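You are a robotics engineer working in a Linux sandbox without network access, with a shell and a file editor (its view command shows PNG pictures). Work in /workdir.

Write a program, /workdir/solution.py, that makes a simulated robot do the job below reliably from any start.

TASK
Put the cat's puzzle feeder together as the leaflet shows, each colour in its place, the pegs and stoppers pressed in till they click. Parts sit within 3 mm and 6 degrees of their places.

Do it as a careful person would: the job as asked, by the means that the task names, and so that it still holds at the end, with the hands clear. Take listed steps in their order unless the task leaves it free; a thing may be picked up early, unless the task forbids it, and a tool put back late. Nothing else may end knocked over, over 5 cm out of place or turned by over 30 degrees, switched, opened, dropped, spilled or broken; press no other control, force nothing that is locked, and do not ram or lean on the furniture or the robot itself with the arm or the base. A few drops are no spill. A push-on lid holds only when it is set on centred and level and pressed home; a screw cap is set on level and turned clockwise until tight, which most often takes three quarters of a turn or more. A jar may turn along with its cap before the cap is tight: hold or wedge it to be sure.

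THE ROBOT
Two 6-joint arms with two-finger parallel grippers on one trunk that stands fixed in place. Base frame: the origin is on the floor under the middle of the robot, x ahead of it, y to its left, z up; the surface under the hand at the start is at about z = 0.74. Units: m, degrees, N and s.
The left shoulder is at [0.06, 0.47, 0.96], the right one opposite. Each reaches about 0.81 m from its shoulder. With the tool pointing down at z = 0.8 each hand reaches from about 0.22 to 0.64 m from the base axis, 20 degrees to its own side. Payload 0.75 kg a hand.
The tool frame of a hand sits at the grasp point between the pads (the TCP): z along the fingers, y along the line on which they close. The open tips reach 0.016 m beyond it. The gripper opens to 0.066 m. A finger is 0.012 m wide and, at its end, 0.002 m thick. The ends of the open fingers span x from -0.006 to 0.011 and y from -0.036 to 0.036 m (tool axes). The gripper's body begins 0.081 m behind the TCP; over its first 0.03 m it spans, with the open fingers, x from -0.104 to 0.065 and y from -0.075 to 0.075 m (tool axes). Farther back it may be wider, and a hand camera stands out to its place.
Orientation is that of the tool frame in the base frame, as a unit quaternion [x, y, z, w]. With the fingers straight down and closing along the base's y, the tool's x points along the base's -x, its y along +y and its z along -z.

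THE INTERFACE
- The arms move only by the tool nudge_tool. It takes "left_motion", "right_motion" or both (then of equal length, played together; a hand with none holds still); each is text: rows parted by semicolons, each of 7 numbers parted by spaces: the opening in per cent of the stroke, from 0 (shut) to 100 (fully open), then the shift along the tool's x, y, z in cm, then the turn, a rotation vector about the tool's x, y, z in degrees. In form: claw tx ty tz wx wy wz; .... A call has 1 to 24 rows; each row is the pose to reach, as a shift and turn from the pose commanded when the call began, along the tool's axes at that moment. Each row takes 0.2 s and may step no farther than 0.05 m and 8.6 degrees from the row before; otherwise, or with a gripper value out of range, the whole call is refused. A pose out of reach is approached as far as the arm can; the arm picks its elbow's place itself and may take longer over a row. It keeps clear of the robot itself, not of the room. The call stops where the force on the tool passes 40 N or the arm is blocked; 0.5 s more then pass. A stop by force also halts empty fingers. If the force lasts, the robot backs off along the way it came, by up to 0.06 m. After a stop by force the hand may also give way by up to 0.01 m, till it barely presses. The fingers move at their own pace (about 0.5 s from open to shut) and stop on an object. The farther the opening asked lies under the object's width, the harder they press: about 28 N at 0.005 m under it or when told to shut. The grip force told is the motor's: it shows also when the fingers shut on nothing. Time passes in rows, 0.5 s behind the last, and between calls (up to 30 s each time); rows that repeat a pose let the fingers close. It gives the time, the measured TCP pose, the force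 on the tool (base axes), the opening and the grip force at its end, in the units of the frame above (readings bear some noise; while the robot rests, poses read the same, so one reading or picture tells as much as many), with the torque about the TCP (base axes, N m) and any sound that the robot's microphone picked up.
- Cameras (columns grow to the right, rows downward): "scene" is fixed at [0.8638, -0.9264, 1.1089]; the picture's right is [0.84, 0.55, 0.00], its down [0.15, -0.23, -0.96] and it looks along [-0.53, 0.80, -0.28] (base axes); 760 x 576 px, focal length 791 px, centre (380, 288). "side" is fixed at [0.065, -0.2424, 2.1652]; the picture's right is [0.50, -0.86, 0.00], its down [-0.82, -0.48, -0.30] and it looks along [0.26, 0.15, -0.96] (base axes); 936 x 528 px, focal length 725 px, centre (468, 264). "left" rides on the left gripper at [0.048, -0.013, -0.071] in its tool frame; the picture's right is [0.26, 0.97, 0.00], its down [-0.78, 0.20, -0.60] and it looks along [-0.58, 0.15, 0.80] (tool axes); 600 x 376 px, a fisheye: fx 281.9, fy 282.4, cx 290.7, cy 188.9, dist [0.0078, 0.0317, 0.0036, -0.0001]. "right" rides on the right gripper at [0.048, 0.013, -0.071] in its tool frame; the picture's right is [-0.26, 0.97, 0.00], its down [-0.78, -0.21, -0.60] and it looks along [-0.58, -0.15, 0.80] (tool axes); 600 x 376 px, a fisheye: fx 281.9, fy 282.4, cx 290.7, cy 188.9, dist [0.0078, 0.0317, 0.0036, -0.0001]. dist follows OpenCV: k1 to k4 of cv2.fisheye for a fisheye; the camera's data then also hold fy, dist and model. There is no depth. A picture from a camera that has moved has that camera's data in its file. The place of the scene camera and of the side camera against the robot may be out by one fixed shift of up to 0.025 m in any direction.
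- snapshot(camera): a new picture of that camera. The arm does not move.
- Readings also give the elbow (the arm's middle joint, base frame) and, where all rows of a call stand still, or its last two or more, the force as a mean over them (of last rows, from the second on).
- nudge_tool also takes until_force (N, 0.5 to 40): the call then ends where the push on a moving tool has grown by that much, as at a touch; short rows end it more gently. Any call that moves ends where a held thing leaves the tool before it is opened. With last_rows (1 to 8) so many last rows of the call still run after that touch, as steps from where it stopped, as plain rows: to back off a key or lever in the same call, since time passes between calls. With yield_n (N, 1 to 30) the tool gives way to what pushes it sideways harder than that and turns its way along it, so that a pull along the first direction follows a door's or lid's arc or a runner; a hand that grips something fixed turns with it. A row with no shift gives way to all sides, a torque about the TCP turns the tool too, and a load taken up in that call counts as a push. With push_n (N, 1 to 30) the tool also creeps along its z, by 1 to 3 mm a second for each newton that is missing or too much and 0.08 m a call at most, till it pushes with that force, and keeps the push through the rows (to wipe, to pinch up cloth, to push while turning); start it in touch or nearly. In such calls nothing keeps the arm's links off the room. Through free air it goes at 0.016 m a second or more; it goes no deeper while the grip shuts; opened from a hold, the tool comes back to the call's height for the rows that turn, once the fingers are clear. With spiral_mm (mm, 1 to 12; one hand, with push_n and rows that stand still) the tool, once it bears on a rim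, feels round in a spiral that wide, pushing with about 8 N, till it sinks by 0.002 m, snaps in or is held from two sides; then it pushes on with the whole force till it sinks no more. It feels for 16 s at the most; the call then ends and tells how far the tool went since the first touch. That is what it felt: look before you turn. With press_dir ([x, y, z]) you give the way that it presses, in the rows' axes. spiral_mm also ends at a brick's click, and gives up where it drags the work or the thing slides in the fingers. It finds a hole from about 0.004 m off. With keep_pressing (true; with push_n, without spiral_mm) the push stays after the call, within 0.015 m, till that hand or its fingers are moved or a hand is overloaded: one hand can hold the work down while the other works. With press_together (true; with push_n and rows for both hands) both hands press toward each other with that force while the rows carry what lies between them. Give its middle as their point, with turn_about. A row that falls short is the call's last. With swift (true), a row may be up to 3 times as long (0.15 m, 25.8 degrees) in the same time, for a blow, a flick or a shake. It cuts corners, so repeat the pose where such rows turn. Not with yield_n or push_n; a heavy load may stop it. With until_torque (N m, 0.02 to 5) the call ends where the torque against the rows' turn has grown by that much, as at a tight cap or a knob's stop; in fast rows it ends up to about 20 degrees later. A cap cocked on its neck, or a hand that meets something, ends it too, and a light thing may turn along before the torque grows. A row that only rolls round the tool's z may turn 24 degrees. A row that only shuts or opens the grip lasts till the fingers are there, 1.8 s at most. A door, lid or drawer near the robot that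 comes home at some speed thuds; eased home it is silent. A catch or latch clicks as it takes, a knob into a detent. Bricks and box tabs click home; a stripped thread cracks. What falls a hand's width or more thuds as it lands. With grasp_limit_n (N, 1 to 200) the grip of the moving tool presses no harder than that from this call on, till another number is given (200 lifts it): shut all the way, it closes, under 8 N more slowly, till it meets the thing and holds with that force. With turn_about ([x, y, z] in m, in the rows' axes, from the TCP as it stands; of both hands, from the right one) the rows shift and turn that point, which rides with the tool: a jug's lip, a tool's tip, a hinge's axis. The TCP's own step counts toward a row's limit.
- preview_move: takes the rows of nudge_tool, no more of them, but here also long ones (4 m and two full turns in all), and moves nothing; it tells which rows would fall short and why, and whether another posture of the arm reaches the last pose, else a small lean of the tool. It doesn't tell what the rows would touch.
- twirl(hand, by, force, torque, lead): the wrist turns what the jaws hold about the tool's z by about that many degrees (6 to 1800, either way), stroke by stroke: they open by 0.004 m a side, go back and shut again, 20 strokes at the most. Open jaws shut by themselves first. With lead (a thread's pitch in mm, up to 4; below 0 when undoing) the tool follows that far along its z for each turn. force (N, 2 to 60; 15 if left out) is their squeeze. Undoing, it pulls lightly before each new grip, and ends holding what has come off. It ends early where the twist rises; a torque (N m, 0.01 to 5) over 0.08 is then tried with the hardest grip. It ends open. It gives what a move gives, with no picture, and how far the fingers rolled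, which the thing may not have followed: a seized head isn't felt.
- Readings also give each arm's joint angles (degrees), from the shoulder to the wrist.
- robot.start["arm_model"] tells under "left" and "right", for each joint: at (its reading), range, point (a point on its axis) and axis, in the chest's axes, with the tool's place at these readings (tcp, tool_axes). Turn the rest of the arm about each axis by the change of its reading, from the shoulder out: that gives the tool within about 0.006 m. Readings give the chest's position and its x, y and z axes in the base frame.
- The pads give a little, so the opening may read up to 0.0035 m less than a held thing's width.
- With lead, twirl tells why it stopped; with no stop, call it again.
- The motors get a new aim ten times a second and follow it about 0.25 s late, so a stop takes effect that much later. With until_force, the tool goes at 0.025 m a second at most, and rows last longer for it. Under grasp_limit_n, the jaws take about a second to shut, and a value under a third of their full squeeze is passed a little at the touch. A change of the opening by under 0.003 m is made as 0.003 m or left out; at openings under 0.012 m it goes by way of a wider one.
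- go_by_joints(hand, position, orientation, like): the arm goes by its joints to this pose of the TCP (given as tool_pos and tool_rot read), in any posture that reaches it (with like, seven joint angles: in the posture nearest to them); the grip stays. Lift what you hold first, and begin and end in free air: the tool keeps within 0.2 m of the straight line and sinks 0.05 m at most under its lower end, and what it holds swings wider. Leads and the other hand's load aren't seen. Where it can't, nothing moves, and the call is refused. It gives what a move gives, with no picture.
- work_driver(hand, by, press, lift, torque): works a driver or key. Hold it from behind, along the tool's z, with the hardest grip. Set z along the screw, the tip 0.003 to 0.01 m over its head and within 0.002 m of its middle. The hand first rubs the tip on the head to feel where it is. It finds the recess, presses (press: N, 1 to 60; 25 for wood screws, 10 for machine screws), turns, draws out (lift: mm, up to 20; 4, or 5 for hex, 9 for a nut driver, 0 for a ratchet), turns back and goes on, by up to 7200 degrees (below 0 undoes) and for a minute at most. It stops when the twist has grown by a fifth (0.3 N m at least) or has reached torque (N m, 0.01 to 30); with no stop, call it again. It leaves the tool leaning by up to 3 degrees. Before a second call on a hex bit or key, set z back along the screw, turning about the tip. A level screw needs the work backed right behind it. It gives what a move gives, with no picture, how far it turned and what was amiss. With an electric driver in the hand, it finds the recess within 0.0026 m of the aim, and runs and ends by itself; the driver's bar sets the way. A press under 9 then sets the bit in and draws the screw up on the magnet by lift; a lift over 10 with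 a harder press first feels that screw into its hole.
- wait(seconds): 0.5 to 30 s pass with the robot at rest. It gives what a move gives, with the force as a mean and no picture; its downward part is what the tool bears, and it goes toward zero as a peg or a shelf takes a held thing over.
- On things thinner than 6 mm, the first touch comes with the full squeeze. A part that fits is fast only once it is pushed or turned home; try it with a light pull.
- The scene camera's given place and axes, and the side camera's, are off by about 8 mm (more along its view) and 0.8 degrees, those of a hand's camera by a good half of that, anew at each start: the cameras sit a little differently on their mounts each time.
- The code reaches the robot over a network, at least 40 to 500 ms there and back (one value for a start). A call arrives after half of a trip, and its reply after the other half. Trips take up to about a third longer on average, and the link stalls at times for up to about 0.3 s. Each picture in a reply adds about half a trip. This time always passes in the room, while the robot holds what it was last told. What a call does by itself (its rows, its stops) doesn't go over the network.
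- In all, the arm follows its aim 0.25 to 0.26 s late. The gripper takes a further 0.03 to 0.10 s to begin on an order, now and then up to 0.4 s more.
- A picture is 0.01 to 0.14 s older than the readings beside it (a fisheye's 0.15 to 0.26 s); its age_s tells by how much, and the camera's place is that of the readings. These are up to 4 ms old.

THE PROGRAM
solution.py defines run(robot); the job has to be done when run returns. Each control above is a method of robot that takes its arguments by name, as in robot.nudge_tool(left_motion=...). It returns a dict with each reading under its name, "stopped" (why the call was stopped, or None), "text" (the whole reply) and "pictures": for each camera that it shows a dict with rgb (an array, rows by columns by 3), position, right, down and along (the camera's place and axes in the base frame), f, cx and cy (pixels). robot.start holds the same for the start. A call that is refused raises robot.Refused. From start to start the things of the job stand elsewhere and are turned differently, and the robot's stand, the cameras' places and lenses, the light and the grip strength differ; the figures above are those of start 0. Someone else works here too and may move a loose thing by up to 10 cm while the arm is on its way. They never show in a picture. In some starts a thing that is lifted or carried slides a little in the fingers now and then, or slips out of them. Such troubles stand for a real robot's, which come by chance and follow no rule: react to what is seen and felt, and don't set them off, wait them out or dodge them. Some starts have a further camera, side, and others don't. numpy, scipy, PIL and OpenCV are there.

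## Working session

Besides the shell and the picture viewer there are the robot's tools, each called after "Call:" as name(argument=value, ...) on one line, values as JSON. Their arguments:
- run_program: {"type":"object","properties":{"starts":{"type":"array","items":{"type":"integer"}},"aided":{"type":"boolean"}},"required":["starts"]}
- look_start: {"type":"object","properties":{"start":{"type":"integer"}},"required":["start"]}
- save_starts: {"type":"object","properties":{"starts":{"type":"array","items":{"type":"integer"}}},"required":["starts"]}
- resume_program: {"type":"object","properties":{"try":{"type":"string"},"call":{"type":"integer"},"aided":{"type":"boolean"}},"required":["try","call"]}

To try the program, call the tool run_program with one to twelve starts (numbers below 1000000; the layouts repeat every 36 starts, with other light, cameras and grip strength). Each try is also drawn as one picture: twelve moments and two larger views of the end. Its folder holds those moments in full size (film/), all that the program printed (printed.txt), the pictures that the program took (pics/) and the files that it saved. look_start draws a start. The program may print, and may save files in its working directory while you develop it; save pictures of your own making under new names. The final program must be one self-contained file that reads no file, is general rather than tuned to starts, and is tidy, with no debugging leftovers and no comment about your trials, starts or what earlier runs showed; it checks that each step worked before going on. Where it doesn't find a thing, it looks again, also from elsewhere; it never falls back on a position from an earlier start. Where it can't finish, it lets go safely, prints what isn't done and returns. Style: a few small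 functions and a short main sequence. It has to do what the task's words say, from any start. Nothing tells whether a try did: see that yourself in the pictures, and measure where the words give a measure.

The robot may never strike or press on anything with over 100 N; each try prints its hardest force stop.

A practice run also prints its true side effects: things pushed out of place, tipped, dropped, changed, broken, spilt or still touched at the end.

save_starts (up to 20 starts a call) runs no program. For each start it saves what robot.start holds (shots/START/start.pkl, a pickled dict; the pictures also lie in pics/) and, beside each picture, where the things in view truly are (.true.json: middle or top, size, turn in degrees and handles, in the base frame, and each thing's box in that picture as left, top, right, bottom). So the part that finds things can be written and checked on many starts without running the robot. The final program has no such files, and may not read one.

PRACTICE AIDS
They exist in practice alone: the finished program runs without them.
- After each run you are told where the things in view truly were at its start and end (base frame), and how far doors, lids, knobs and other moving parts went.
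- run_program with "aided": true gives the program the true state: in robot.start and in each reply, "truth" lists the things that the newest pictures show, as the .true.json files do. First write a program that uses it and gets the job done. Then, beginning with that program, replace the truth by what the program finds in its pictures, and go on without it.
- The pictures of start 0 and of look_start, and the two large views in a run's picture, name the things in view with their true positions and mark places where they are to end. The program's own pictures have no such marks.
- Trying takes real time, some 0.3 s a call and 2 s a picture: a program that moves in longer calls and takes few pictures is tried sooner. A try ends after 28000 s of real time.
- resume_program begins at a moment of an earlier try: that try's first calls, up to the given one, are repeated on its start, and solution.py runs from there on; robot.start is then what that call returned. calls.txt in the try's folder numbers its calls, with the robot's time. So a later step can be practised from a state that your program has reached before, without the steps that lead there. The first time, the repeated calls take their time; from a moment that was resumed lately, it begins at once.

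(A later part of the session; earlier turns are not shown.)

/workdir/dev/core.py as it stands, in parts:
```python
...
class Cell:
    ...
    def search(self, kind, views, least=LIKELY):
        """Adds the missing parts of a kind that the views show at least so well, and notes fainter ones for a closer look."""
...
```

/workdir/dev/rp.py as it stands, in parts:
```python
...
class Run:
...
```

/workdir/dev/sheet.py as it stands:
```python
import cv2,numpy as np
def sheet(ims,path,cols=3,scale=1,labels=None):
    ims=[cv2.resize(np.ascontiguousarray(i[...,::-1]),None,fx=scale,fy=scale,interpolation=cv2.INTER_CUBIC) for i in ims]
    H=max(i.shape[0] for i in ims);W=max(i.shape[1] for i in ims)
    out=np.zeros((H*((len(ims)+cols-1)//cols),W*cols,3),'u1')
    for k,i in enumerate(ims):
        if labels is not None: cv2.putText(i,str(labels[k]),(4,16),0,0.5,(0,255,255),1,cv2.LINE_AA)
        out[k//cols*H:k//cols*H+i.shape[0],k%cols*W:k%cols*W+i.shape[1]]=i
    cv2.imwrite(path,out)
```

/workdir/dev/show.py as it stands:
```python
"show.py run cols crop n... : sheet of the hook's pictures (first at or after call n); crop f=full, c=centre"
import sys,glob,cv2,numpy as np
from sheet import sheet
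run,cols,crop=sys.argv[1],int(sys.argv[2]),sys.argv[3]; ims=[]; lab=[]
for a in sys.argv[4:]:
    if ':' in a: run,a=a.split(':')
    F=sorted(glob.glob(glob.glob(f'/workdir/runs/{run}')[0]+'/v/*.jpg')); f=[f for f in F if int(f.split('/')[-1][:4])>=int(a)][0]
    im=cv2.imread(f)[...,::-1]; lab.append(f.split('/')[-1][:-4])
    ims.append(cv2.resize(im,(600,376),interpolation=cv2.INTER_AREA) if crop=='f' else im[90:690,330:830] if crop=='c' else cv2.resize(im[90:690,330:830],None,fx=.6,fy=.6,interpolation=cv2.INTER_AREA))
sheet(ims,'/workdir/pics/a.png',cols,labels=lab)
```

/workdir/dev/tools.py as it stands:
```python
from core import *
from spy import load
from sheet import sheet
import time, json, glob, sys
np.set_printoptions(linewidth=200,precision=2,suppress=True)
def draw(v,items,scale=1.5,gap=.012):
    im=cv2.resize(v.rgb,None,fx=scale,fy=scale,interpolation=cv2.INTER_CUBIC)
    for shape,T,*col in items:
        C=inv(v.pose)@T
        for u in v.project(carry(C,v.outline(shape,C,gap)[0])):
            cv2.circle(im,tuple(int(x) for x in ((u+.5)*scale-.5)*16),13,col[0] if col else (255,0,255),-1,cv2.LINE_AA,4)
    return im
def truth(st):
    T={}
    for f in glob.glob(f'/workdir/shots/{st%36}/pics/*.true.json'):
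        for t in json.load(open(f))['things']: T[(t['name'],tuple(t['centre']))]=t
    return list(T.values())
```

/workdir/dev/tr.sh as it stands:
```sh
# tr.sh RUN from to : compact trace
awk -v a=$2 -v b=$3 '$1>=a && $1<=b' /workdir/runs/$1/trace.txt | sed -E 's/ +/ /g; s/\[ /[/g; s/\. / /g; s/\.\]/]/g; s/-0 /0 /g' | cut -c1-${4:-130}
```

View /workdir/pics/a.png

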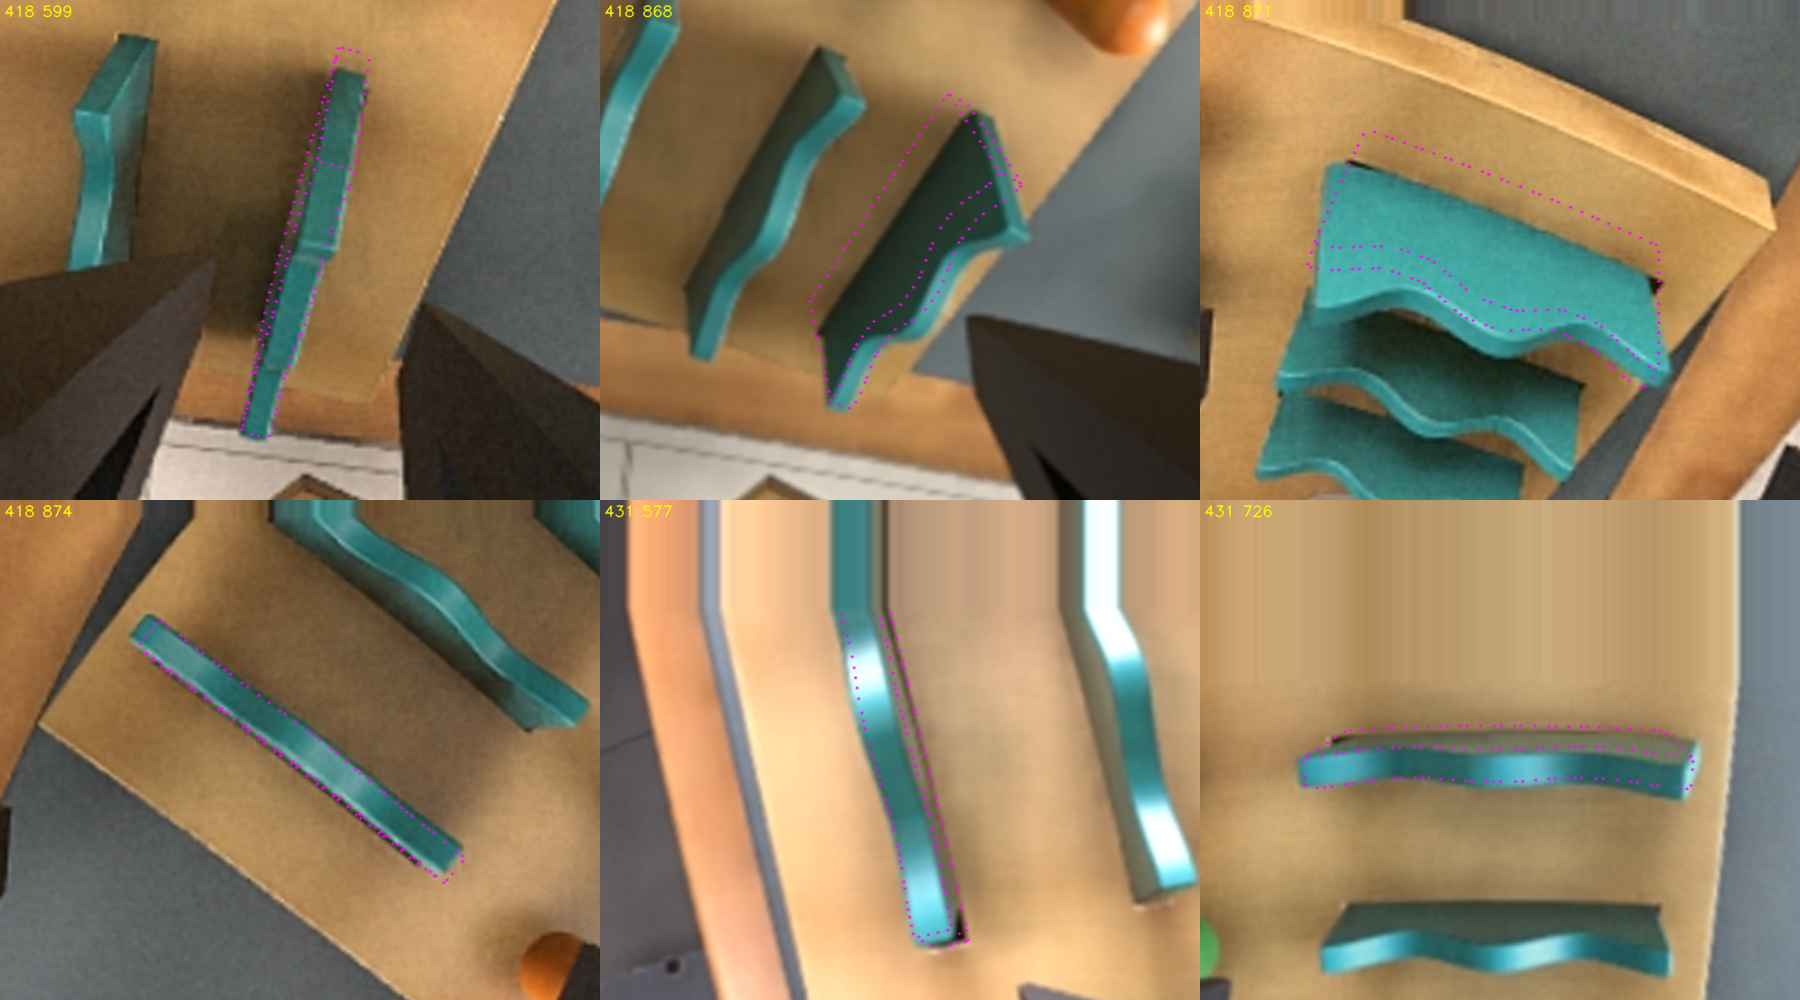

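```bash
cd /workdir/dev; grep -E "=====|TROUBLE|DONE" ../runs/023_start397/trace.txt | tr -s ' ' | cut -c1-80 | tr '\n' ';'; echo;  n=$(grep "===== fence" ../runs/023_start397/trace.txt | tail -1 | cut -c1-4); sh tr.sh 023_start397 $n 1500 150 | grep -v " at \[" | head -120
```

```text
 44 ===== post [-15. 60. 8.]; 70 DONE post 26; 70 ===== post [-135. 60. 8.]; 95 DONE post 25; 95 ===== drum [-75. 60. 72.]; 128 DONE drum 33; 128 ===== stopper [-15. 60. 93.]; 159 DONE stopper 31; 159 ===== stopper [-135. 60. 93.]; 279 TROUBLE the stopper won't go in; 322 DONE stopper 163; 322 ===== tall peg [89. 24. 22.]; 438 TROUBLE the tall peg won't go in; 490 DONE tall peg 168; 490 ===== tall peg [45. 70. 22.]; 540 DONE tall peg 50; 540 ===== tall peg [133. 70. 22.]; 569 DONE tall peg 29; 569 ===== short peg [45. 24. 22.]; 621 DONE short peg 52; 621 ===== short peg [133. 24. 22.]; 737 TROUBLE the short peg won't go in; 778 DONE short peg 157; 778 ===== short peg [89. 70. 22.]; 820 DONE short peg 42; 820 ===== fence [ 56. -52. 8.]; 832 TROUBLE the fence can't be passed on; 850 TROUBLE the fence isn't where it was; 916 DONE fence 96; 916 ===== fence [ 94. -52. 8.]; 956 DONE fence 40; 956 ===== fence [132. -52. 8.];1047 TROUBLE the fingers missed the fence;1127 TROUBLE no fence was found;1205 TROUBLE no fence was found;1283 TROUBLE no fence was found;1367 TROUBLE the fence isn't where it was;1447 TROUBLE no fence was found;
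 956 recheck 0.72 [0.4 0.1]
 956 DONE fence 40
 956 ===== fence [132 -52 8]
 981 survey 12 re81 ye88 bl79 we85 we84 we80 missing ['fence'] hints 0
1003 survey 22 re81 ye88 bl79 we85 we84 we80 missing ['fence'] hints 1
1005 survey 23 re81 ye88 bl79 we85 we84 we80 missing ['fence'] hints 1
1009 look [0 0] [0 0] base moved [0 0 0]
1030 survey 35 re81 ye88 bl79 we85 we84 we80 missing ['fence'] hints 1
1032 survey 36 re81 ye88 bl79 we85 we84 we80 missing ['fence'] hints 1
1032 plan fence [-397.6 102 0.9] up [1 0 0.1] left* w42 o58 lean -4 c4.1 doubt 0.0 (False,)
1034 recheck 0.41 [3.1 4.1]
1038 recheck 0.24 [2.1 4.1]
1045 let_go w0.0
1047 TROUBLE the fingers missed the fence
1047 recover
1051 survey 2 re81 ye88 bl79 we85 we84 we80 missing ['fence'] hints 1
1076 survey 14 re81 ye88 bl79 we85 we84 we80 missing ['fence'] hints 0
1098 survey 24 re81 ye88 bl79 we85 we84 we80 missing ['fence'] hints 1
1100 survey 25 re81 ye88 bl79 we85 we84 we80 missing ['fence'] hints 1
1104 look [0 0] [0 0] base moved [0 0 0]
1125 survey 37 re81 ye88 bl79 we85 we84 we80 missing ['fence'] hints 1
1127 survey 38 re81 ye88 bl79 we85 we84 we80 missing ['fence'] hints 1
1127 TROUBLE no fence was found
1127 recover
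1152 survey 41 re81 ye88 bl79 we85 we84 we80 missing ['fence'] hints 1
1155 survey 41 re81 ye88 bl79 we85 we84 we80 missing ['fence'] hints 1
1176 survey 41 re81 ye88 bl79 we85 we84 we80 missing ['fence'] hints 1
1178 survey 41 re81 ye88 bl79 we85 we84 we80 missing ['fence'] hints 1
1182 look [0 0] [0 0] base moved [0 0 0]
1203 survey 41 re81 ye88 bl79 we85 we84 we80 missing ['fence'] hints 1
1205 survey 41 re81 ye88 bl79 we85 we84 we80 missing ['fence'] hints 1
1205 TROUBLE no fence was found
1205 recover
1230 survey 41 re81 ye88 bl79 we85 we84 we80 missing ['fence'] hints 1
1233 survey 41 re81 ye88 bl79 we85 we84 we80 missing ['fence'] hints 2
1254 survey 41 re81 ye88 bl79 we85 we84 we80 missing ['fence'] hints 1
1256 survey 41 re81 ye88 bl79 we85 we84 we80 missing ['fence'] hints 0
1260 look [0 0] [0 0] base moved [0 0 0]
1281 survey 41 re81 ye88 bl79 we85 we84 we80 missing ['fence'] hints 1
1283 survey 41 re81 ye88 bl79 we85 we84 we80 missing ['fence'] hints 0
1283 TROUBLE no fence was found
1283 recover
1308 survey 41 re81 ye88 bl79 we85 we84 we80 missing ['fence'] hints 1
1311 survey 41 re81 ye88 bl79 we85 we84 we80 missing ['fence'] hints 1
1332 survey 41 re81 ye88 bl79 we85 we84 we80 missing ['fence'] hints 1
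1334 survey 41 re81 ye88 bl79 we85 we84 we80 missing ['fence'] hints 0
1338 look [0 0] [0 0] base moved [0 0 0]
1359 survey 41 re81 ye88 bl79 we85 we84 we80 missing ['fence'] hints 1
1361 survey 41 re81 ye88 bl79 we85 we84 we80 missing ['fence'] hints 1
1361 plan fence [-383.4 116.9 -0.4] up [1 0 0] left* w42 o50 lean 3 c4.1 doubt 1.6 (False,)
1363 recheck 0.32 [4.9 2.9]
1367 recheck 0.28 [3.5 2.8]
1367 TROUBLE the fence isn't where it was
1367 recover
1371 survey 4 re81 ye88 bl79 we85 we84 we80 missing ['fence'] hints 1
1396 survey 16 re81 ye88 bl79 we85 we84 we80 missing ['fence'] hints 1
1399 survey 17 re81 ye88 bl79 we85 we84 we80 missing ['fence'] hints 0
1420 survey 27 re81 ye88 bl79 we85 we84 we80 missing ['fence'] hints 1
1422 survey 28 re81 ye88 bl79 we85 we84 we80 missing ['fence'] hints 0
1426 look [0 0] [0 0] base moved [0 0 0]
1447 survey 40 re81 ye88 bl79 we85 we84 we80 missing ['fence'] hints 0
1447 TROUBLE no fence was found
1447 recover
1472 survey 41 re81 ye88 bl79 we85 we84 we80 missing ['fence'] hints 1
1475 survey 41 re81 ye88 bl79 we85 we84 we80 missing ['fence'] hints 1
1487 END po po dr st st ta ta ta sh sh sh fe fe | calls 1487 troubles 11 real 4505 cpu 287 MB 362
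```

```bash
cd /workdir/dev; export OMP_NUM_THREADS=1 OPENBLAS_NUM_THREADS=1; sh tr.sh 023_start397 820 872 150; python show.py 023_start397 3 f 830 832 834 845 850 853
```

```text
 820 DONE short peg 42
 820 ===== fence [56 -52 8]
 820 plan fence [244.2 -84.9 19.8] up [0 0 1] right w6 o22 lean -45 c0.6 > left w6 o22 lean 41 c1.2 doubt 0.0 (False,)
 823 recheck 0.80 [0.5 0.1]
 828 closed w5.0 miss [0 0.6 -1 0 -0.3 -0.1]
 830 grip 56/133 w5.0 [-2.2 0.1 1.5 -0.1 -13.5 -0.3] slid 0.33 reg 211/211
 832 grip 124/136 w5.0 [-0.1 0 0 0.6 0.3 0 ] slid -0.03 reg 280/281
 832 TROUBLE the fence can't be passed on
 832 recover
 833 grip 121/136 w5.0 [0 0 0 0 0 -0] slid -0.01 reg 282/282
 833 place last [480.7 -9.9 21.5] cost 0.1 rest 200.0 lean 15 q [-14 22 112 18 50 -117]
 836 grip 116/135 w5.0 [0 0 0 -0.2 -0.1 0 ] slid 0.02 reg 71/73
 838 at [-0.3 1.1 8.3] [0.2 0.2 0.2] F [1 -1 4]
 840 at [-0.6 0.7 0.2] [0.2 0.2 0.1] F [-3 0 7]
 842 at [-0.5 0.7 0.3] [0.2 0.2 0.1] F [-1 1 -1]
 842 let_go w5.0
 845 recheck 0.27 [29.9 115.3]
 848 look [0 0] [0 0] base moved [0 0 0]
 850 recheck 0.41 [3.6 3.3]
 850 TROUBLE the fence isn't where it was
 850 recover
 854 survey 4 fe80 fe75 re81 ye88 bl79 we85 we84 we80 missing ['fence'] hints 0
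 854 plan fence [290.4 -84.9 19.7] up [0 0 1] right w6 o22 lean 45 c0.6 > left w6 o22 lean -20 c1.2 doubt 0.8 (False,)
 857 recheck 0.58 [1.4 1.1]
 862 closed w5.0 miss [1 -0.4 -0.2 0 0.3 -0.2]
 864 grip 52/79 w5.0 [-0.2 0 -0.1 -0.2 0 0.1] slid 0.02 reg 211/219
 866 grip 70/80 w5.0 [0 -0.1 0 0.1 0.1 -0.2] slid 0.00 reg 280/302
 868 passed 90/97 [0.8 0.3 -0.2 -0.3 0.2 0.1]
```

View /workdir/pics/a.png

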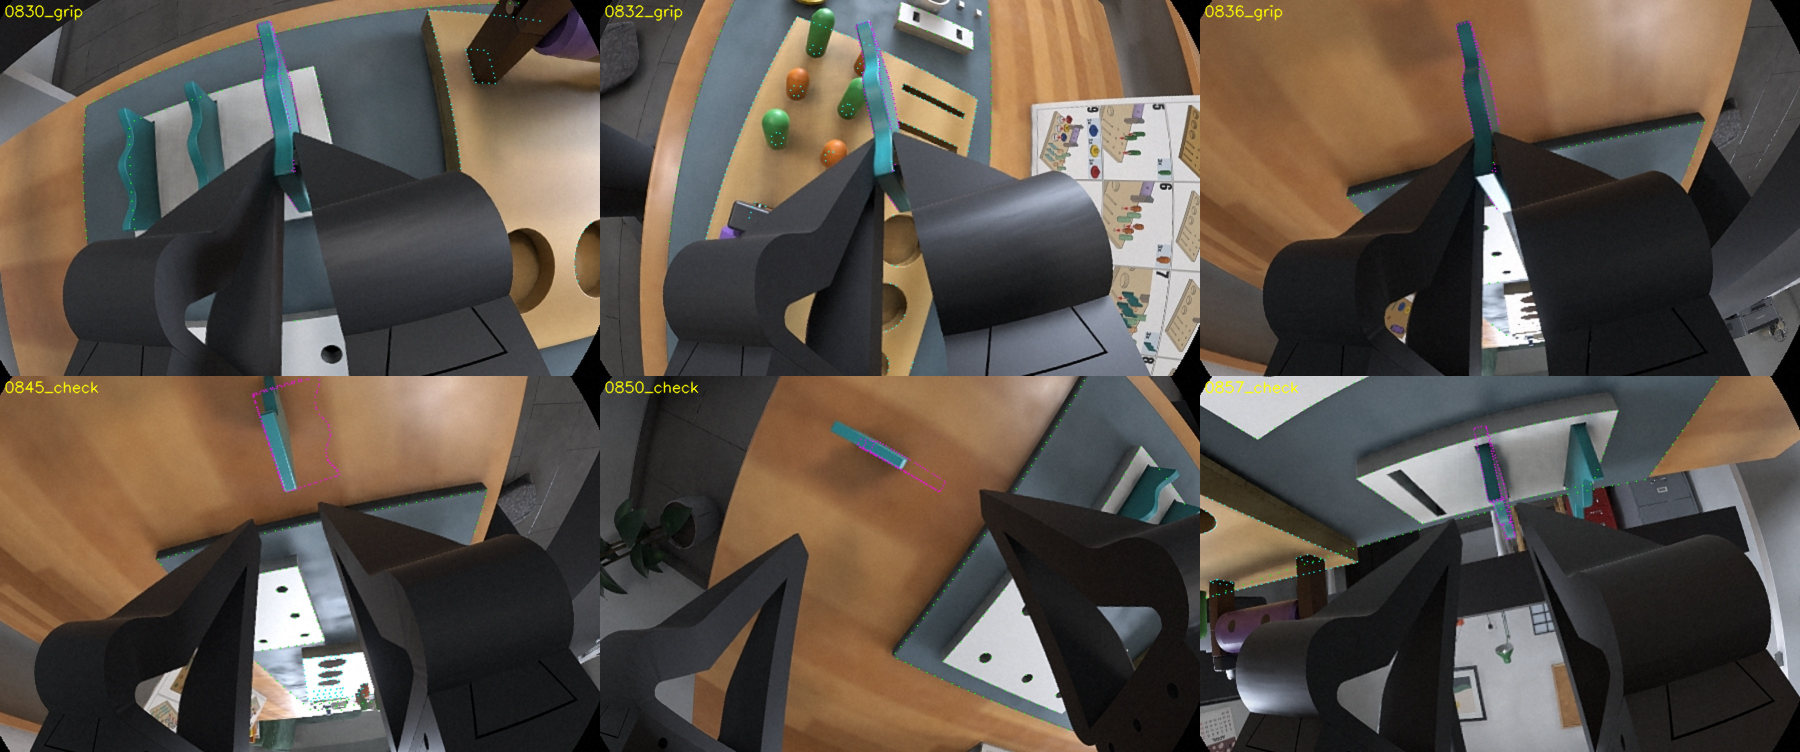

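```bash
cd /workdir/dev; export OMP_NUM_THREADS=1 OPENBLAS_NUM_THREADS=1; cat > d10.py <<'E'
from rp import *
R=Run('023_start398')
for n in range(166,173):
    m,k,r=R.L[n]; print(n,m,r.get('time_s'),[np.round(r.get('left_'+x,0),4).tolist() for x in ('tool_pos','contact_force','grip_width','grasp_force')])
    if n in (167,169): print(np.array([x.split() for x in k['left_motion'].split(';')],float))
E
python d10.py; grep -h -B3 "held thing left" ../runs/019*/trace.txt ../runs/02*/trace.txt | grep -E "plan|place|TEXT|closed" | tr -s ' ' | cut -c1-120; python show.py 023_start398 2 f 161 168
```

```text
166 nudge_tool 339.2 [[0.5171, 0.203, 0.7806], [-10.8, 4.6, 4.2], 0.0367, 30.2]
167 nudge_tool 340.8 [[0.5176, 0.203, 0.8178], [1.0, -0.2, -6.5], 0.0367, 30.6]
[[ 0.  -0.5  0.4 -1.1 -0.9 -0.1  0.3]
 [ 0.  -1.1  0.3 -2.3 -0.9 -0.1  0.3]
 [ 0.  -1.7  0.4 -3.5 -1.1 -0.2  0.3]
 [ 0.  -2.4  0.3 -4.7 -1.2 -0.2  0.2]
 [ 0.  -2.4  0.3 -4.7 -1.2 -0.2  0.2]]
168 snapshot None [0, 0, 0, 0]
169 nudge_tool 343.3 [[0.5335, 0.1395, 0.9062], [14.8, -7.9, -2.3], 0.0, 21.4]
[[  0.    0.4  -0.1   0.3   0.7   0.4   0.1]
 [  0.   -1.5   0.6  -2.9  -2.7  -0.8   1.8]
 [  0.   -3.8   1.1  -4.3  -4.7  -1.4   3. ]
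 [  0.   -6.2   1.5  -5.7  -6.7  -2.1   4.1]
 [  0.   -9.2   1.7  -4.8  -6.9  -2.2   4.3]
 [  0.  -12.4   1.5  -3.7  -7.2  -2.4   4.4]
 [  0.  -15.5   1.1  -2.7  -7.6  -2.7   4.4]
 [  0.  -18.9   0.5  -2.2  -8.3  -3.5   4.5]
 [  0.  -22.3  -0.5  -1.7  -9.1  -4.5   4.5]
 [  0.  -25.7  -1.8  -1.2  -9.7  -5.6   4.5]
 [  0.  -25.9  -2.4   1.   -8.6  -4.8   3.8]
 [  0.  -26.   -3.    3.2  -7.5  -3.9   3.1]
 [  0.  -24.7  -3.1   5.2  -6.1  -2.5   2.4]
 [  0.  -23.3  -3.2   7.2  -4.7  -1.1   1.6]
 [  0.  -23.8  -3.1   6.4  -5.3  -1.6   1.9]
 [  0.  -23.8  -3.1   6.4  -5.3  -1.6   1.9]]
170 go_by_joints 344.1 [[0.5343, 0.1407, 0.9058], [4.9, -2.1, 0.0], 0.0, 21.6]
171 wait 345.1 [[0.5342, 0.1407, 0.9058], [5.7, -2.2, -0.4], 0.0, 21.4]
172 nudge_tool 348.7 [[0.4857, 0.1476, 0.8982], [10.2, -8.0, -0.9], 0.0659, 0.2]
 94 plan drum [-310.3 99.2 26. ] up [1. 0.2 0. ] left w38 o54 lean 21 c0.0 doubt 0.0 (False,)
 102 closed w36.6 miss [-0.3 0.9 0.4 -0.1 -0.1 0.1]
 103 TEXT stopped in row 5 (left hand): the held thing left the tool; the commanded pose is now the measured one
 916 TEXT stopped in row 4 (left hand): the held thing left the tool; the commanded pose is now the measured one
 170 plan drum [-195.2 -112.3 19.1] up [ 1. -0. -0.] right w38 o54 lean 32 c0.0 doubt 0.0 (False,)
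 177 closed w36.7 miss [ 2.2 -0.3 0.5 0.2 0.2 -0.3]
 178 TEXT stopped in row 5 (right hand): the held thing left the tool; the commanded pose is now the measured one
 193 closed w36.5 miss [ 2.7 -0.3 -0.6 0.2 0.2 -0.3]
 195 place GOAL [104.4 59.3 72. ] cost 0.5 rest 0.0 lean 20 q [ 39. 35. 85. -20. 46. 57.]
 196 TEXT stopped in row 5 (right hand): the held thing left the tool; the commanded pose is now the measured one
 184 closed w36.6 miss [ 0.1 -0.7 1.1 -0. 0. 0.1]
 186 place GOAL [-74.8 59.6 72. ] cost 0.9 rest 0.0 lean 25 q [ 44. 49. 59. 6. 48. -48.]
 187 TEXT stopped in row 5 (left hand): the held thing left the tool; the commanded pose is now the measured one
 188 plan stopper [-119.1 156.8 -2.5] up [-0. 1. 0.1] left* w15 o23 lean 25 c3.4 doubt 0.0 (False,)
 196 closed w12.4 miss [-0.7 0.3 0.6 -0.1 -0.1 0. ]
 197 TEXT stopped in row 5 (left hand): the held thing left the tool; the commanded pose is now the measured one
 374 plan tall peg [200.7 59.2 11.5] up [1. 0. 0.] right w18 o26 lean 0 c0.2 doubt 0.4 (False,)
 382 closed w14.5 miss [ 1.1 -0.3 -7.6 -0. 0.3 -0.3]
 383 TEXT stopped in row 4 (right hand): the held thing left the tool; the commanded pose is now the measured one
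 634 closed w41.9 miss [ 0.5 -0.1 0.7 -0.1 -0.1 0.1]
 636 place GOAL [-63.7 -54.2 8. ] cost 0.7 rest 0.0 lean -10 q [ 55. 54. 55. 6. 63. 143.]
 637 TEXT stopped in row 7 (left hand): the held thing left the tool; the commanded pose is now the measured one
 414 TEXT the right tool went since the first touch: [-0.004, 0.0021, -0.0169] | stopped in row 2 (right hand): the held
 166 closed w36.7 miss [-0.1 0.5 -0.1 0.1 0.1 0.3]
 168 place GOAL [-74.7 59.7 72. ] cost 1.1 rest 0.0 lean 30 q [ 45. 57. 45. 21. 56. -58.]
 169 TEXT heard: thud | stopped in row 7 (left hand): the held thing left the tool; the commanded pose is now the measur
 171 TEXT heard: thud
```

View /workdir/runs/023_start398/film.png

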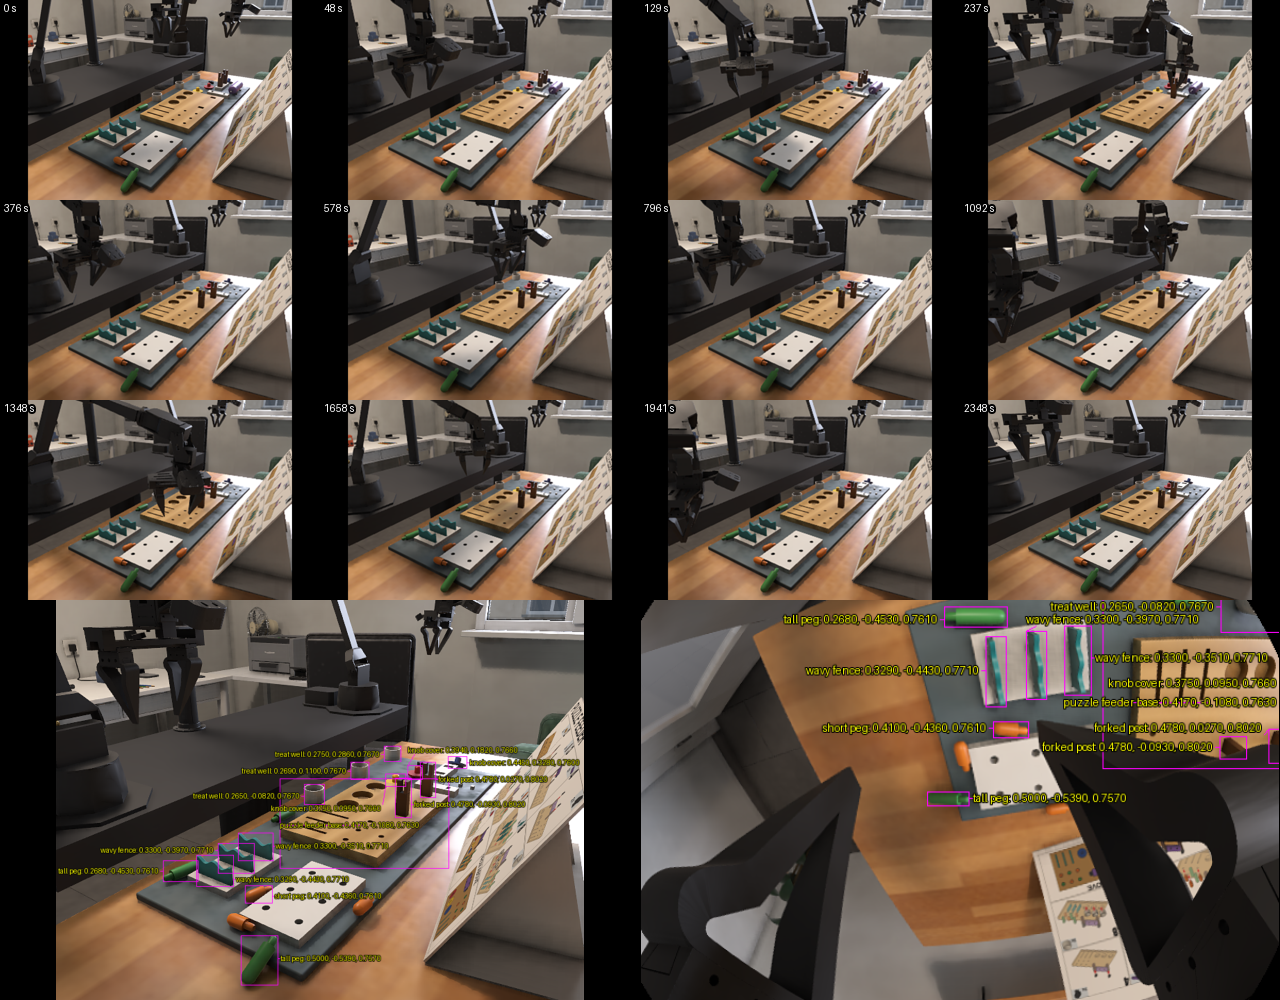

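```bash
cd /workdir/dev; cat > d14.py <<'E'
import glob,re,sys
for d in sorted(glob.glob('/workdir/runs/0[12]*_*')):
    name=d.split('/')[-1]
    if name[:3]<'019': continue
    L=open(d+'/trace.txt').read().split('\n'); i=[k for k,l in enumerate(L) if '===== drum' in l]
    if not i: continue
    j=([k for k,l in enumerate(L) if 'DONE drum' in l]+[len(L)])[0]; out=[]; goal=False; last=''
    for l in L[i[0]:min(j,i[0]+150)]:
        l=re.sub(r'\s+',' ',l)
        if ' plan ' in l: goal=False; out.append('|'+re.search(r'\[.*?\]',l)[0] if out else '')
        if ' place ' in l: goal='GOAL' in l; out.append('G'+re.search(r'\[.*?\]',l)[0] if goal else 'spot')
        if ' at [' in l: last=re.search(r'\[.*?\]',l)[0]
        if 'let_go' in l and goal: out.append('at'+last)
        if 'recheck' in l and goal: out.append(l.split('recheck')[1])
    if sum(o.startswith('G') for o in out)>1: print(name[-3:],' '.join(out)[:260])
E
python d14.py; sh tr.sh 023_start397 340 440 120
```

```text
294  G[-74.8 59.4 72. ] at[ -0.3 -0.8 -21.8]  0.81 [2.9 0. ] |[-71.9 59.8 72.1] G[-74.7 59.5 72. ] at[ -0.1 0.4 -22. ]  0.84 [1.7 0.1]
297  G[-74.6 59.3 72. ] at[ 1.2 1.5 -22.1]  0.79 [2.9 0.1] |[-76.1 60. 74.3] G[-74.7 59.1 72. ] at[ 0.3 1.7 -21.8]  0.78 [3.7 0.4] |[-76.1 60.2 75.2] G[-74.8 59. 72. ] at[ -0.6 -0.1 -21.5]  0.65 [3.4 3. ]
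301  G[-75.2 59.3 72. ] at[ -0.4 0.7 -23. ]  0.69 [5.2 0.6] |[-79.3 60. 75.2] G[-75. 59.3 72. ] at[ -0.1 0.1 -22.8]  0.64 [1.2 0. ]
302  G[-78.5 54.9 72. ] at[ 0.3 0.4 -23.1]  0.80 [3.5 1. ] |[-79.1 56. 75.2] G[-78.3 55.6 72. ] at[ 0.4 -0.1 -23.4]  0.69 [0.4 0.1]
309  |[-368. 307.7 7.7] G[-74.5 59. 72. ] at[ -0.5 0.9 -22.4]  0.69 [3.4 3.1] |[-74.4 59.6 75.4] G[-74.6 59.1 72. ] at[ 0.1 -1.1 -22. ]  0.69 [3.6 2. ] |[-75.2 58.7 75.6] G[-74.7 59.1 72. ] at[ -0.6 1. -21.2]  0.54 [5. 2.3] |[-75. 60.8 76.7] G[-74.7 59. 72. ] at[ 
313  G[-74.9 59.1 72. ] at[ -0.2 0.2 -21.1]  0.78 [3.4 0.1] |[-71.7 60.3 72. ] G[-74.9 59. 72. ] at[ 0.3 0.7 -22.6]  0.82 [1.8 0.1]
319  G[-74.6 59.3 72. ] at[ -0.6 0.2 -22. ]  0.77 [2.5 0.4] |[-72.2 59.4 72. ] G[-74.8 59.3 72. ] at[ -0.9 -0.4 -22.3]  0.80 [2.1 0. ]
325  G[ 70.7 -95.4 72. ] at[ -0.8 -0.8 -21.4]  0.74 [2.8 0.2] |[ 73.4 -96.3 72. ] G[ 70.9 -95.4 72. ] at[ 0.7 -0.1 -22.2]  0.89 [0.1 0.2]
352  |[-195.4 -116.4 21.7] G[104.4 59.3 72. ] |[-257.1 -122. 22.9] spot |[48.8 -7. 41.1] G[104.4 59.1 72. ] at[ -0.2 -0.1 -21.8]  0.82 [1.4 0.7]
357  G[-74.7 59.6 72. ] at[ -0.7 1.1 -22.5]  0.84 [3.3 0.6] |[-77. 59.3 74.4] G[-74.6 59.4 72. ] at[ 0.3 1.7 -22.5]  0.73 [0.9 0.4]
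360  G[-74.8 59.6 72. ] |[-323.2 165.3 19.3] G[-74.8 59.5 72. ] at[ 0.5 1.3 -22.2]  0.87 [2.8 0.3]  0.81 [1.9 0.3]
368  G[-74.6 59.7 72. ] at[ -0.7 -0.1 -21.6]  0.83 [3. 0.6]  0.66 [0.6 0.4] |[-76.8 59.7 74. ] G[-74.6 59.5 72. ] at[ 0.1 0.6 -21.9]  0.84 [1.2 1.1]
410  G[-74.7 59.8 72. ] at[ -0.3 0.2 -21.7]  0.68 [3. 0.5]  0.84 [3. 2.] |[-72.2 59.6 73.8] G[-74.7 59.6 72. ] at[ -0.4 0.5 -22.9]  0.66 [3.5 0.9]  0.77 [1.8 0.3]
411  G[ 78.3 -77.6 72. ] at[-16.9 -16.8 -17.4]  0.83 [24.8 19. ]  0.78 [26.4 15.9] |[ 67.8 -94.8 57.2] G[ 71. -87.6 72. ] spot |[ 66.3 -117.7 41.8] G[ 71.1 -87.8 72. ]
424  G[104.8 58.7 72. ] spot |[519.3 171.4 7.1] G[105.4 58.7 72. ] spot |[47.6 -9.7 43.2] G[105.2 59.1 72. ]
 341 at [-1.3 0.2 -2.5] [0.3 0.2 0 ] F [-5 -13 6]
 343 at [-1.1 0.2 -2.6] [0 0.2 -0.2] F [-5 -10 7]
 345 at [-1.1 0.3 -2.7] [0 0.2 -0.2] F [-3 -6 13]
 347 at [-1.1 0.7 -2.8] [0 0.4 -0.1] F [-4 -7 16]
 349 at [1.9 -1.6 5.5] [-0.7 -0.3 -0.1] F [2 2 -6]
 350 grip 21/56 w16.6 [0.1 0 0 0 -0.1 0 ] slid 0.07 reg 353/355
 352 at [0.1 -0.8 2.1] [-0.1 -0.1 -0.2] F [1 1 4]
 354 at [-0.6 0.2 -2.7] [0.2 0.2 0.1] F [-5 -9 5]
 356 at [-0.6 0.4 -2.8] [0.2 0.2 0.1] F [1 4 10]
 358 at [-0.7 1.3 -2.9] [0.2 0.4 0 ] F [2 5 12]
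 360 at [-0.6 1.3 -3.1] [0 0.3 -0.1] F [-2 -7 15]
 362 at [0.8 -1.6 7 ] [-0.4 -0.3 0 ] F [3 4 -5]
 363 grip 23/57 w16.6 [0.1 -0.1 2.1 0 3.4 0 ] slid 0.48 reg 358/359
 365 at [2.3 -0.4 2.1] [-0.4 -0.1 0.1] F [-10 -17 1]
 367 at [1.5 0.4 -3.9] [0 -0.1 -0.1] F [0 -1 6]
 369 at [1 0.7 -4.1] [0.1 0 -0.1] F [1 2 11]
 371 at [0.9 1 -4.3] [0.1 0 -0.1] F [-4 -7 14]
 373 at [0.7 1.1 -4.4] [0 0.2 -0.4] F [1 1 18]
 375 at [1.1 -0.6 7.6] [-0.2 -0.3 0 ] F [1 0 -6]
 376 grip 55/57 w16.6 [-0.1 0 0.2 0 0.1 0 ] slid 0.00 reg 345/346
 378 at [-0.1 -1.1 2.6] [-0.1 0.3 -0.1] F [2 1 4]
 380 at [-1.5 -0.4 -4.3] [-0.1 0.3 -0.2] F [-3 -6 3]
 382 at [-1.6 -0.2 -4.4] [0 0.3 -0.1] F [3 8 10]
 384 at [-1.6 -0.1 -4.5] [0 0.3 -0.1] F [1 3 13]
 386 at [-1.7 0.4 -4.6] [0.1 0.4 0 ] F [-4 -8 17]
 388 at [0.1 -1.6 8.5] [-0.4 -0.2 -0.3] F [0 0 -5]
 389 grip 53/57 w16.6 [0.1 0 0 0 0 0 ] slid 0.03 reg 344/345
 391 at [1.5 -2.2 -1.2] [-0.4 -0.1 0.1] F [10 19 -4]
 393 at [0.6 -0.8 -4.3] [-0.1 0.2 -0.2] F [-6 -13 5]
 395 at [0.1 -0.3 -4.4] [-0.2 0 -0.2] F [-8 -15 10]
 397 at [-0.7 1.2 -4.7] [0.2 0.3 -0.3] F [-3 -8 14]
 399 at [-0.9 1.4 -4.8] [0.2 0.4 -0.1] F [1 2 17]
 401 at [0.4 -0.8 9.8] [-0.2 0 0.1] F [1 4 -5]
 402 grip 41/57 w16.6 [-0.1 0 0.5 0 0.1 0 ] slid 0.12 reg 358/358
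 404 at [0.6 -0.6 2.1] [0.1 -0.1 -0.3] F [1 1 3]
 406 at [0.8 -1.1 -5 ] [-0.1 -0.2 -0.1] F [-6 -9 6]
 408 at [0 0.2 -5.4] [0 0.1 -0.1] F [2 3 11]
 410 at [0.1 0.2 -5.5] [-0.1 0 -0.2] F [-2 -2 14]
 412 at [-0.4 0.9 -5.8] [0 0.2 -0.1] F [1 4 19]
 414 at [0.2 -0.4 7.8] [-0.2 0 -0.1] F [1 1 -6]
 415 grip 45/56 w16.6 [0.2 -0.1 0.1 -0.1 -0.1 0 ] slid 0.07 reg 350/350
 417 at [1.4 -1.2 4.3] [-0.1 -0.2 0 ] F [3 5 -4]
 419 at [0.7 -1.2 -5.1] [0 0 -0.2] F [-6 -12 4]
 421 at [0.1 -0.4 -5.5] [-0.2 0 0 ] F [-5 -7 10]
 423 at [-0.5 1.2 -5.8] [0.2 0.3 -0.1] F [-4 -8 12]
 425 at [-0.6 1.4 -5.9] [0.3 0.1 0 ] F [-5 -9 18]
 427 at [0.2 -0.5 9.8] [0 0 0] F [4 10 -5]
 428 grip 36/55 w16.6 [0.1 0 0 0 0 0 ] slid 0.03 reg 359/359
 430 at [0.1 0.3 1.6] [-0.2 -0.1 0 ] F [-2 -2 2]
 432 at [0.5 0.5 -6.4] [-0.2 0.1 -0.2] F [-6 -13 5]
 434 at [0.1 1.3 -6.6] [0.3 0.1 -0.3] F [2 1 10]
 436 at [-0.3 2.3 -6.8] [0.1 0.4 -0.2] F [2 6 14]
 438 at [-0.3 2.5 -6.9] [0.1 0.4 -0.2] F [-2 -9 16]
 438 TROUBLE the tall peg won't go in
 438 recover
 440 grip 31/57 w16.6 [0.2 0 0 0 -0.1 0 ] slid 0.12 reg 395/411
 440 place rack [355 32 14] cost 0.2 rest 2.5 lean -27 q [27 32 98 -32 60 -60]
```

```bash
cd /workdir/dev; export OMP_NUM_THREADS=1 OPENBLAS_NUM_THREADS=1; sh tr.sh 023_start397 322 340 130; sh tr.sh 023_start397 159 215 120 | grep -v "recheck"; sh tr.sh 023_start397 621 675 120; python show.py 023_start397 3 c 337 363 428 178 640 660
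```

```text
 322 DONE stopper 163
 322 ===== tall peg [89 24 22]
 322 plan tall peg [213.7 154.1 6.1] up [0.9 0 0.5] right w18 o34 lean 33 c0.0 doubt 0.0 (False,)
 324 recheck 0.78 [1.2 5.4]
 329 closed w16.6 miss [0.1 -0.3 0.8 0.1 0.3 -0.2]
 331 grip 22/57 w16.6 [0.4 0 0.2 0.2 -0.1 0.1] slid 0.05 reg 145/151
 331 place GOAL [-85.8 -33.8 22 ] cost 0.4 rest 0.0 lean -30 q [64 55 53 -28 51 -124]
 334 grip 18/57 w16.6 [0.2 0 0.5 0 -0.4 0 ] slid 0.15 reg 418/434
 336 at [1 -1 7] [-0.2 -0.2 0.1] F [1 1 3]
 337 grip 23/56 w16.6 [0 0 0.1 0.1 0 0 ] slid 0.09 reg 362/363
 339 at [0.7 -1.6 0.3] [-0.5 -0.3 -0.1] F [-7 -16 2]
 159 DONE stopper 31
 159 ===== stopper [-135 60 93]
 159 plan stopper [-73.3 164.9 -2 ] up [-0.1 1 0 ] left* w16 o24 lean 33 c3.4 doubt 0.0 (False,)
 167 closed w13.0 miss [1 -0.2 0.6 0 0.4 0.2]
 169 grip 1/48 w13.0 [0 0 0 0 0 -0] slid -0.01 reg 115/119
 169 place spot [-90 -141 10.7] cost 1.4 rest 10.7 lean 31 q [71 43 87 -35 64 114]
 171 grip 5/48 w13.0 [0 0 0 0 0 0] slid -0.07 reg 164/177
 173 at [0.7 0.4 8.7] [0.1 -0.2 0.1] F [1 1 4]
 175 at [1 0.5 -0.3] [0.1 -0.2 0.1] F [-1 2 4]
 177 at [1.7 0.2 -0.3] [0.1 -0.4 0.1] F [0 -1 -1]
 177 let_go w13.0
 180 plan stopper [-95.5 -137.7 10.7] up [0 1 0] right w14 o30 lean 15 c0.0 doubt 0.0 (False,)
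 189 closed w13.0 miss [-1.9 0.6 1.4 -0.3 -0.1 0.1]
 191 grip 13/64 w13.0 [-1.3 0 -0.2 0.2 -0.4 -0.1] slid 0.23 reg 190/210
 191 place spot [511 60 -1.3] cost 0.3 rest 7.8 lean 15 q [-14 38 94 16 52 -115]
 194 look [55 9] [96 22] base moved [0 0 0]
 194 grip 23/62 w13.0 [-0.2 0 0 0 0 0 ] slid -0.05 reg 64/118
 196 at [0.3 0.1 8.3] [-0.1 -0.1 0.1] F [-4 0 3]
 198 at [0.7 1.4 3.9] [0.3 0 0.2] F [0 0 11]
 200 at [0.6 1.3 4.4] [0.3 0.1 0.3] F [-6 1 -1]
 200 let_go w13.0
 203 plan stopper [511.4 61.2 -1.3] up [0 1 -0] right w14 o30 lean 50 c0.0 doubt 0.0 (False,)
 210 closed w13.0 miss [1 -0.8 0.6 0.1 0.1 -0.2]
 212 grip 30/39 w13.0 [0 0 0.1 0 0.2 0 ] slid -0.02 reg 101/110
 212 place GOAL [130.4 -104.6 93 ] cost 1.9 rest 3.0 lean -40 q [36 42 73 26 94 40]
 214 grip 14/39 w13.0 [0.3 0 0.1 0 -0.1 0 ] slid 0.04 reg 262/264
 621 DONE short peg 52
 621 ===== short peg [133 24 22]
 621 plan short peg [417.8 70.6 8.7] up [1 0 0] right w10 o26 lean 2 c0.8 > left w18 o34 lean -30 c0.0 doubt 0.0 (False,
 623 recheck 0.79 [0.6 1.5]
 628 closed w8.6 miss [-0.2 0 0 -0.1 0 0 ]
 630 grip 23/34 w8.6 [0.2 0 0.2 0 0.2 -0.1] slid 0.07 reg 123/128
 632 grip 13/34 w8.6 [-0.1 0 -0.2 0 -0.2 0.2] slid 0.00 reg 88/102
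 634 look [126 169] [126 176] base moved [-1 -0.1 -0.1]
 634 passed 9/44 [-0.8 -0.5 -0.1 0 0 0 ]
 639 closed w16.6 miss [-0.6 -0.4 -0.2 0.3 0.1 -0.1]
 639 let_go w8.6
 643 grip 3/53 w16.6 [0 0 0 0 0 -0] slid -0.02 reg 244/249
 643 place GOAL [-129.1 -26.6 22 ] cost 0.2 rest 0.0 lean -10 q [40 44 72 10 67 70]
 645 grip 6/53 w16.6 [0 0 0 0 0 0] slid 0.01 reg 286/287
 647 at [-0.5 0.5 8.4] [0.1 0.1 0 ] F [-2 1 2]
 648 grip 10/53 w16.6 [0.1 0 0 0 0 0 ] slid -0.02 reg 252/260
 650 at [0 0.6 3.6] [0.1 0.1 0.2] F [0 0 3]
 652 at [0.5 0.8 -0.4] [0 -0.1 0.1] F [1 -1 11]
 654 at [0.2 0.2 9.6] [-0.1 -0.1 0.1] F [-1 1 -5]
 655 grip 9/53 w16.6 [0 0 0 0 0 -0] slid 0.03 reg 247/258
 657 at [0.2 1.4 4 ] [0.3 -0.1 0.2] F [1 -1 4]
 659 at [0.3 1.6 -0.1] [0.3 -0.1 0 ] F [-1 1 10]
 661 at [-0.3 0.3 8.6] [0 0.1 0 ] F [0 1 -6]
 662 grip 15/53 w16.6 [0 0 0 0 0 -0] slid 0.36 reg 248/259
 664 at [1.5 1 3.4] [0.1 -0.2 0 ] F [1 -1 4]
 666 at [1.7 1.1 -0.3] [0.2 -0.3 0 ] F [5 -3 11]
 668 at [0.1 0 9.2] [-0.1 0 0 ] F [0 0 -7]
 669 grip 14/53 w16.6 [0 0 0 0 0 -0] slid 0.39 reg 252/261
 671 at [1 0.8 3.5] [0 -0.1 0 ] F [2 -2 4]
 673 at [0.9 0.8 -0.7] [0 -0.3 0.1] F [2 -2 9]
 673 seek
 674 TEXT the left tool went since the first touch: [0.0015, 0.0004, -0.0034]
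```

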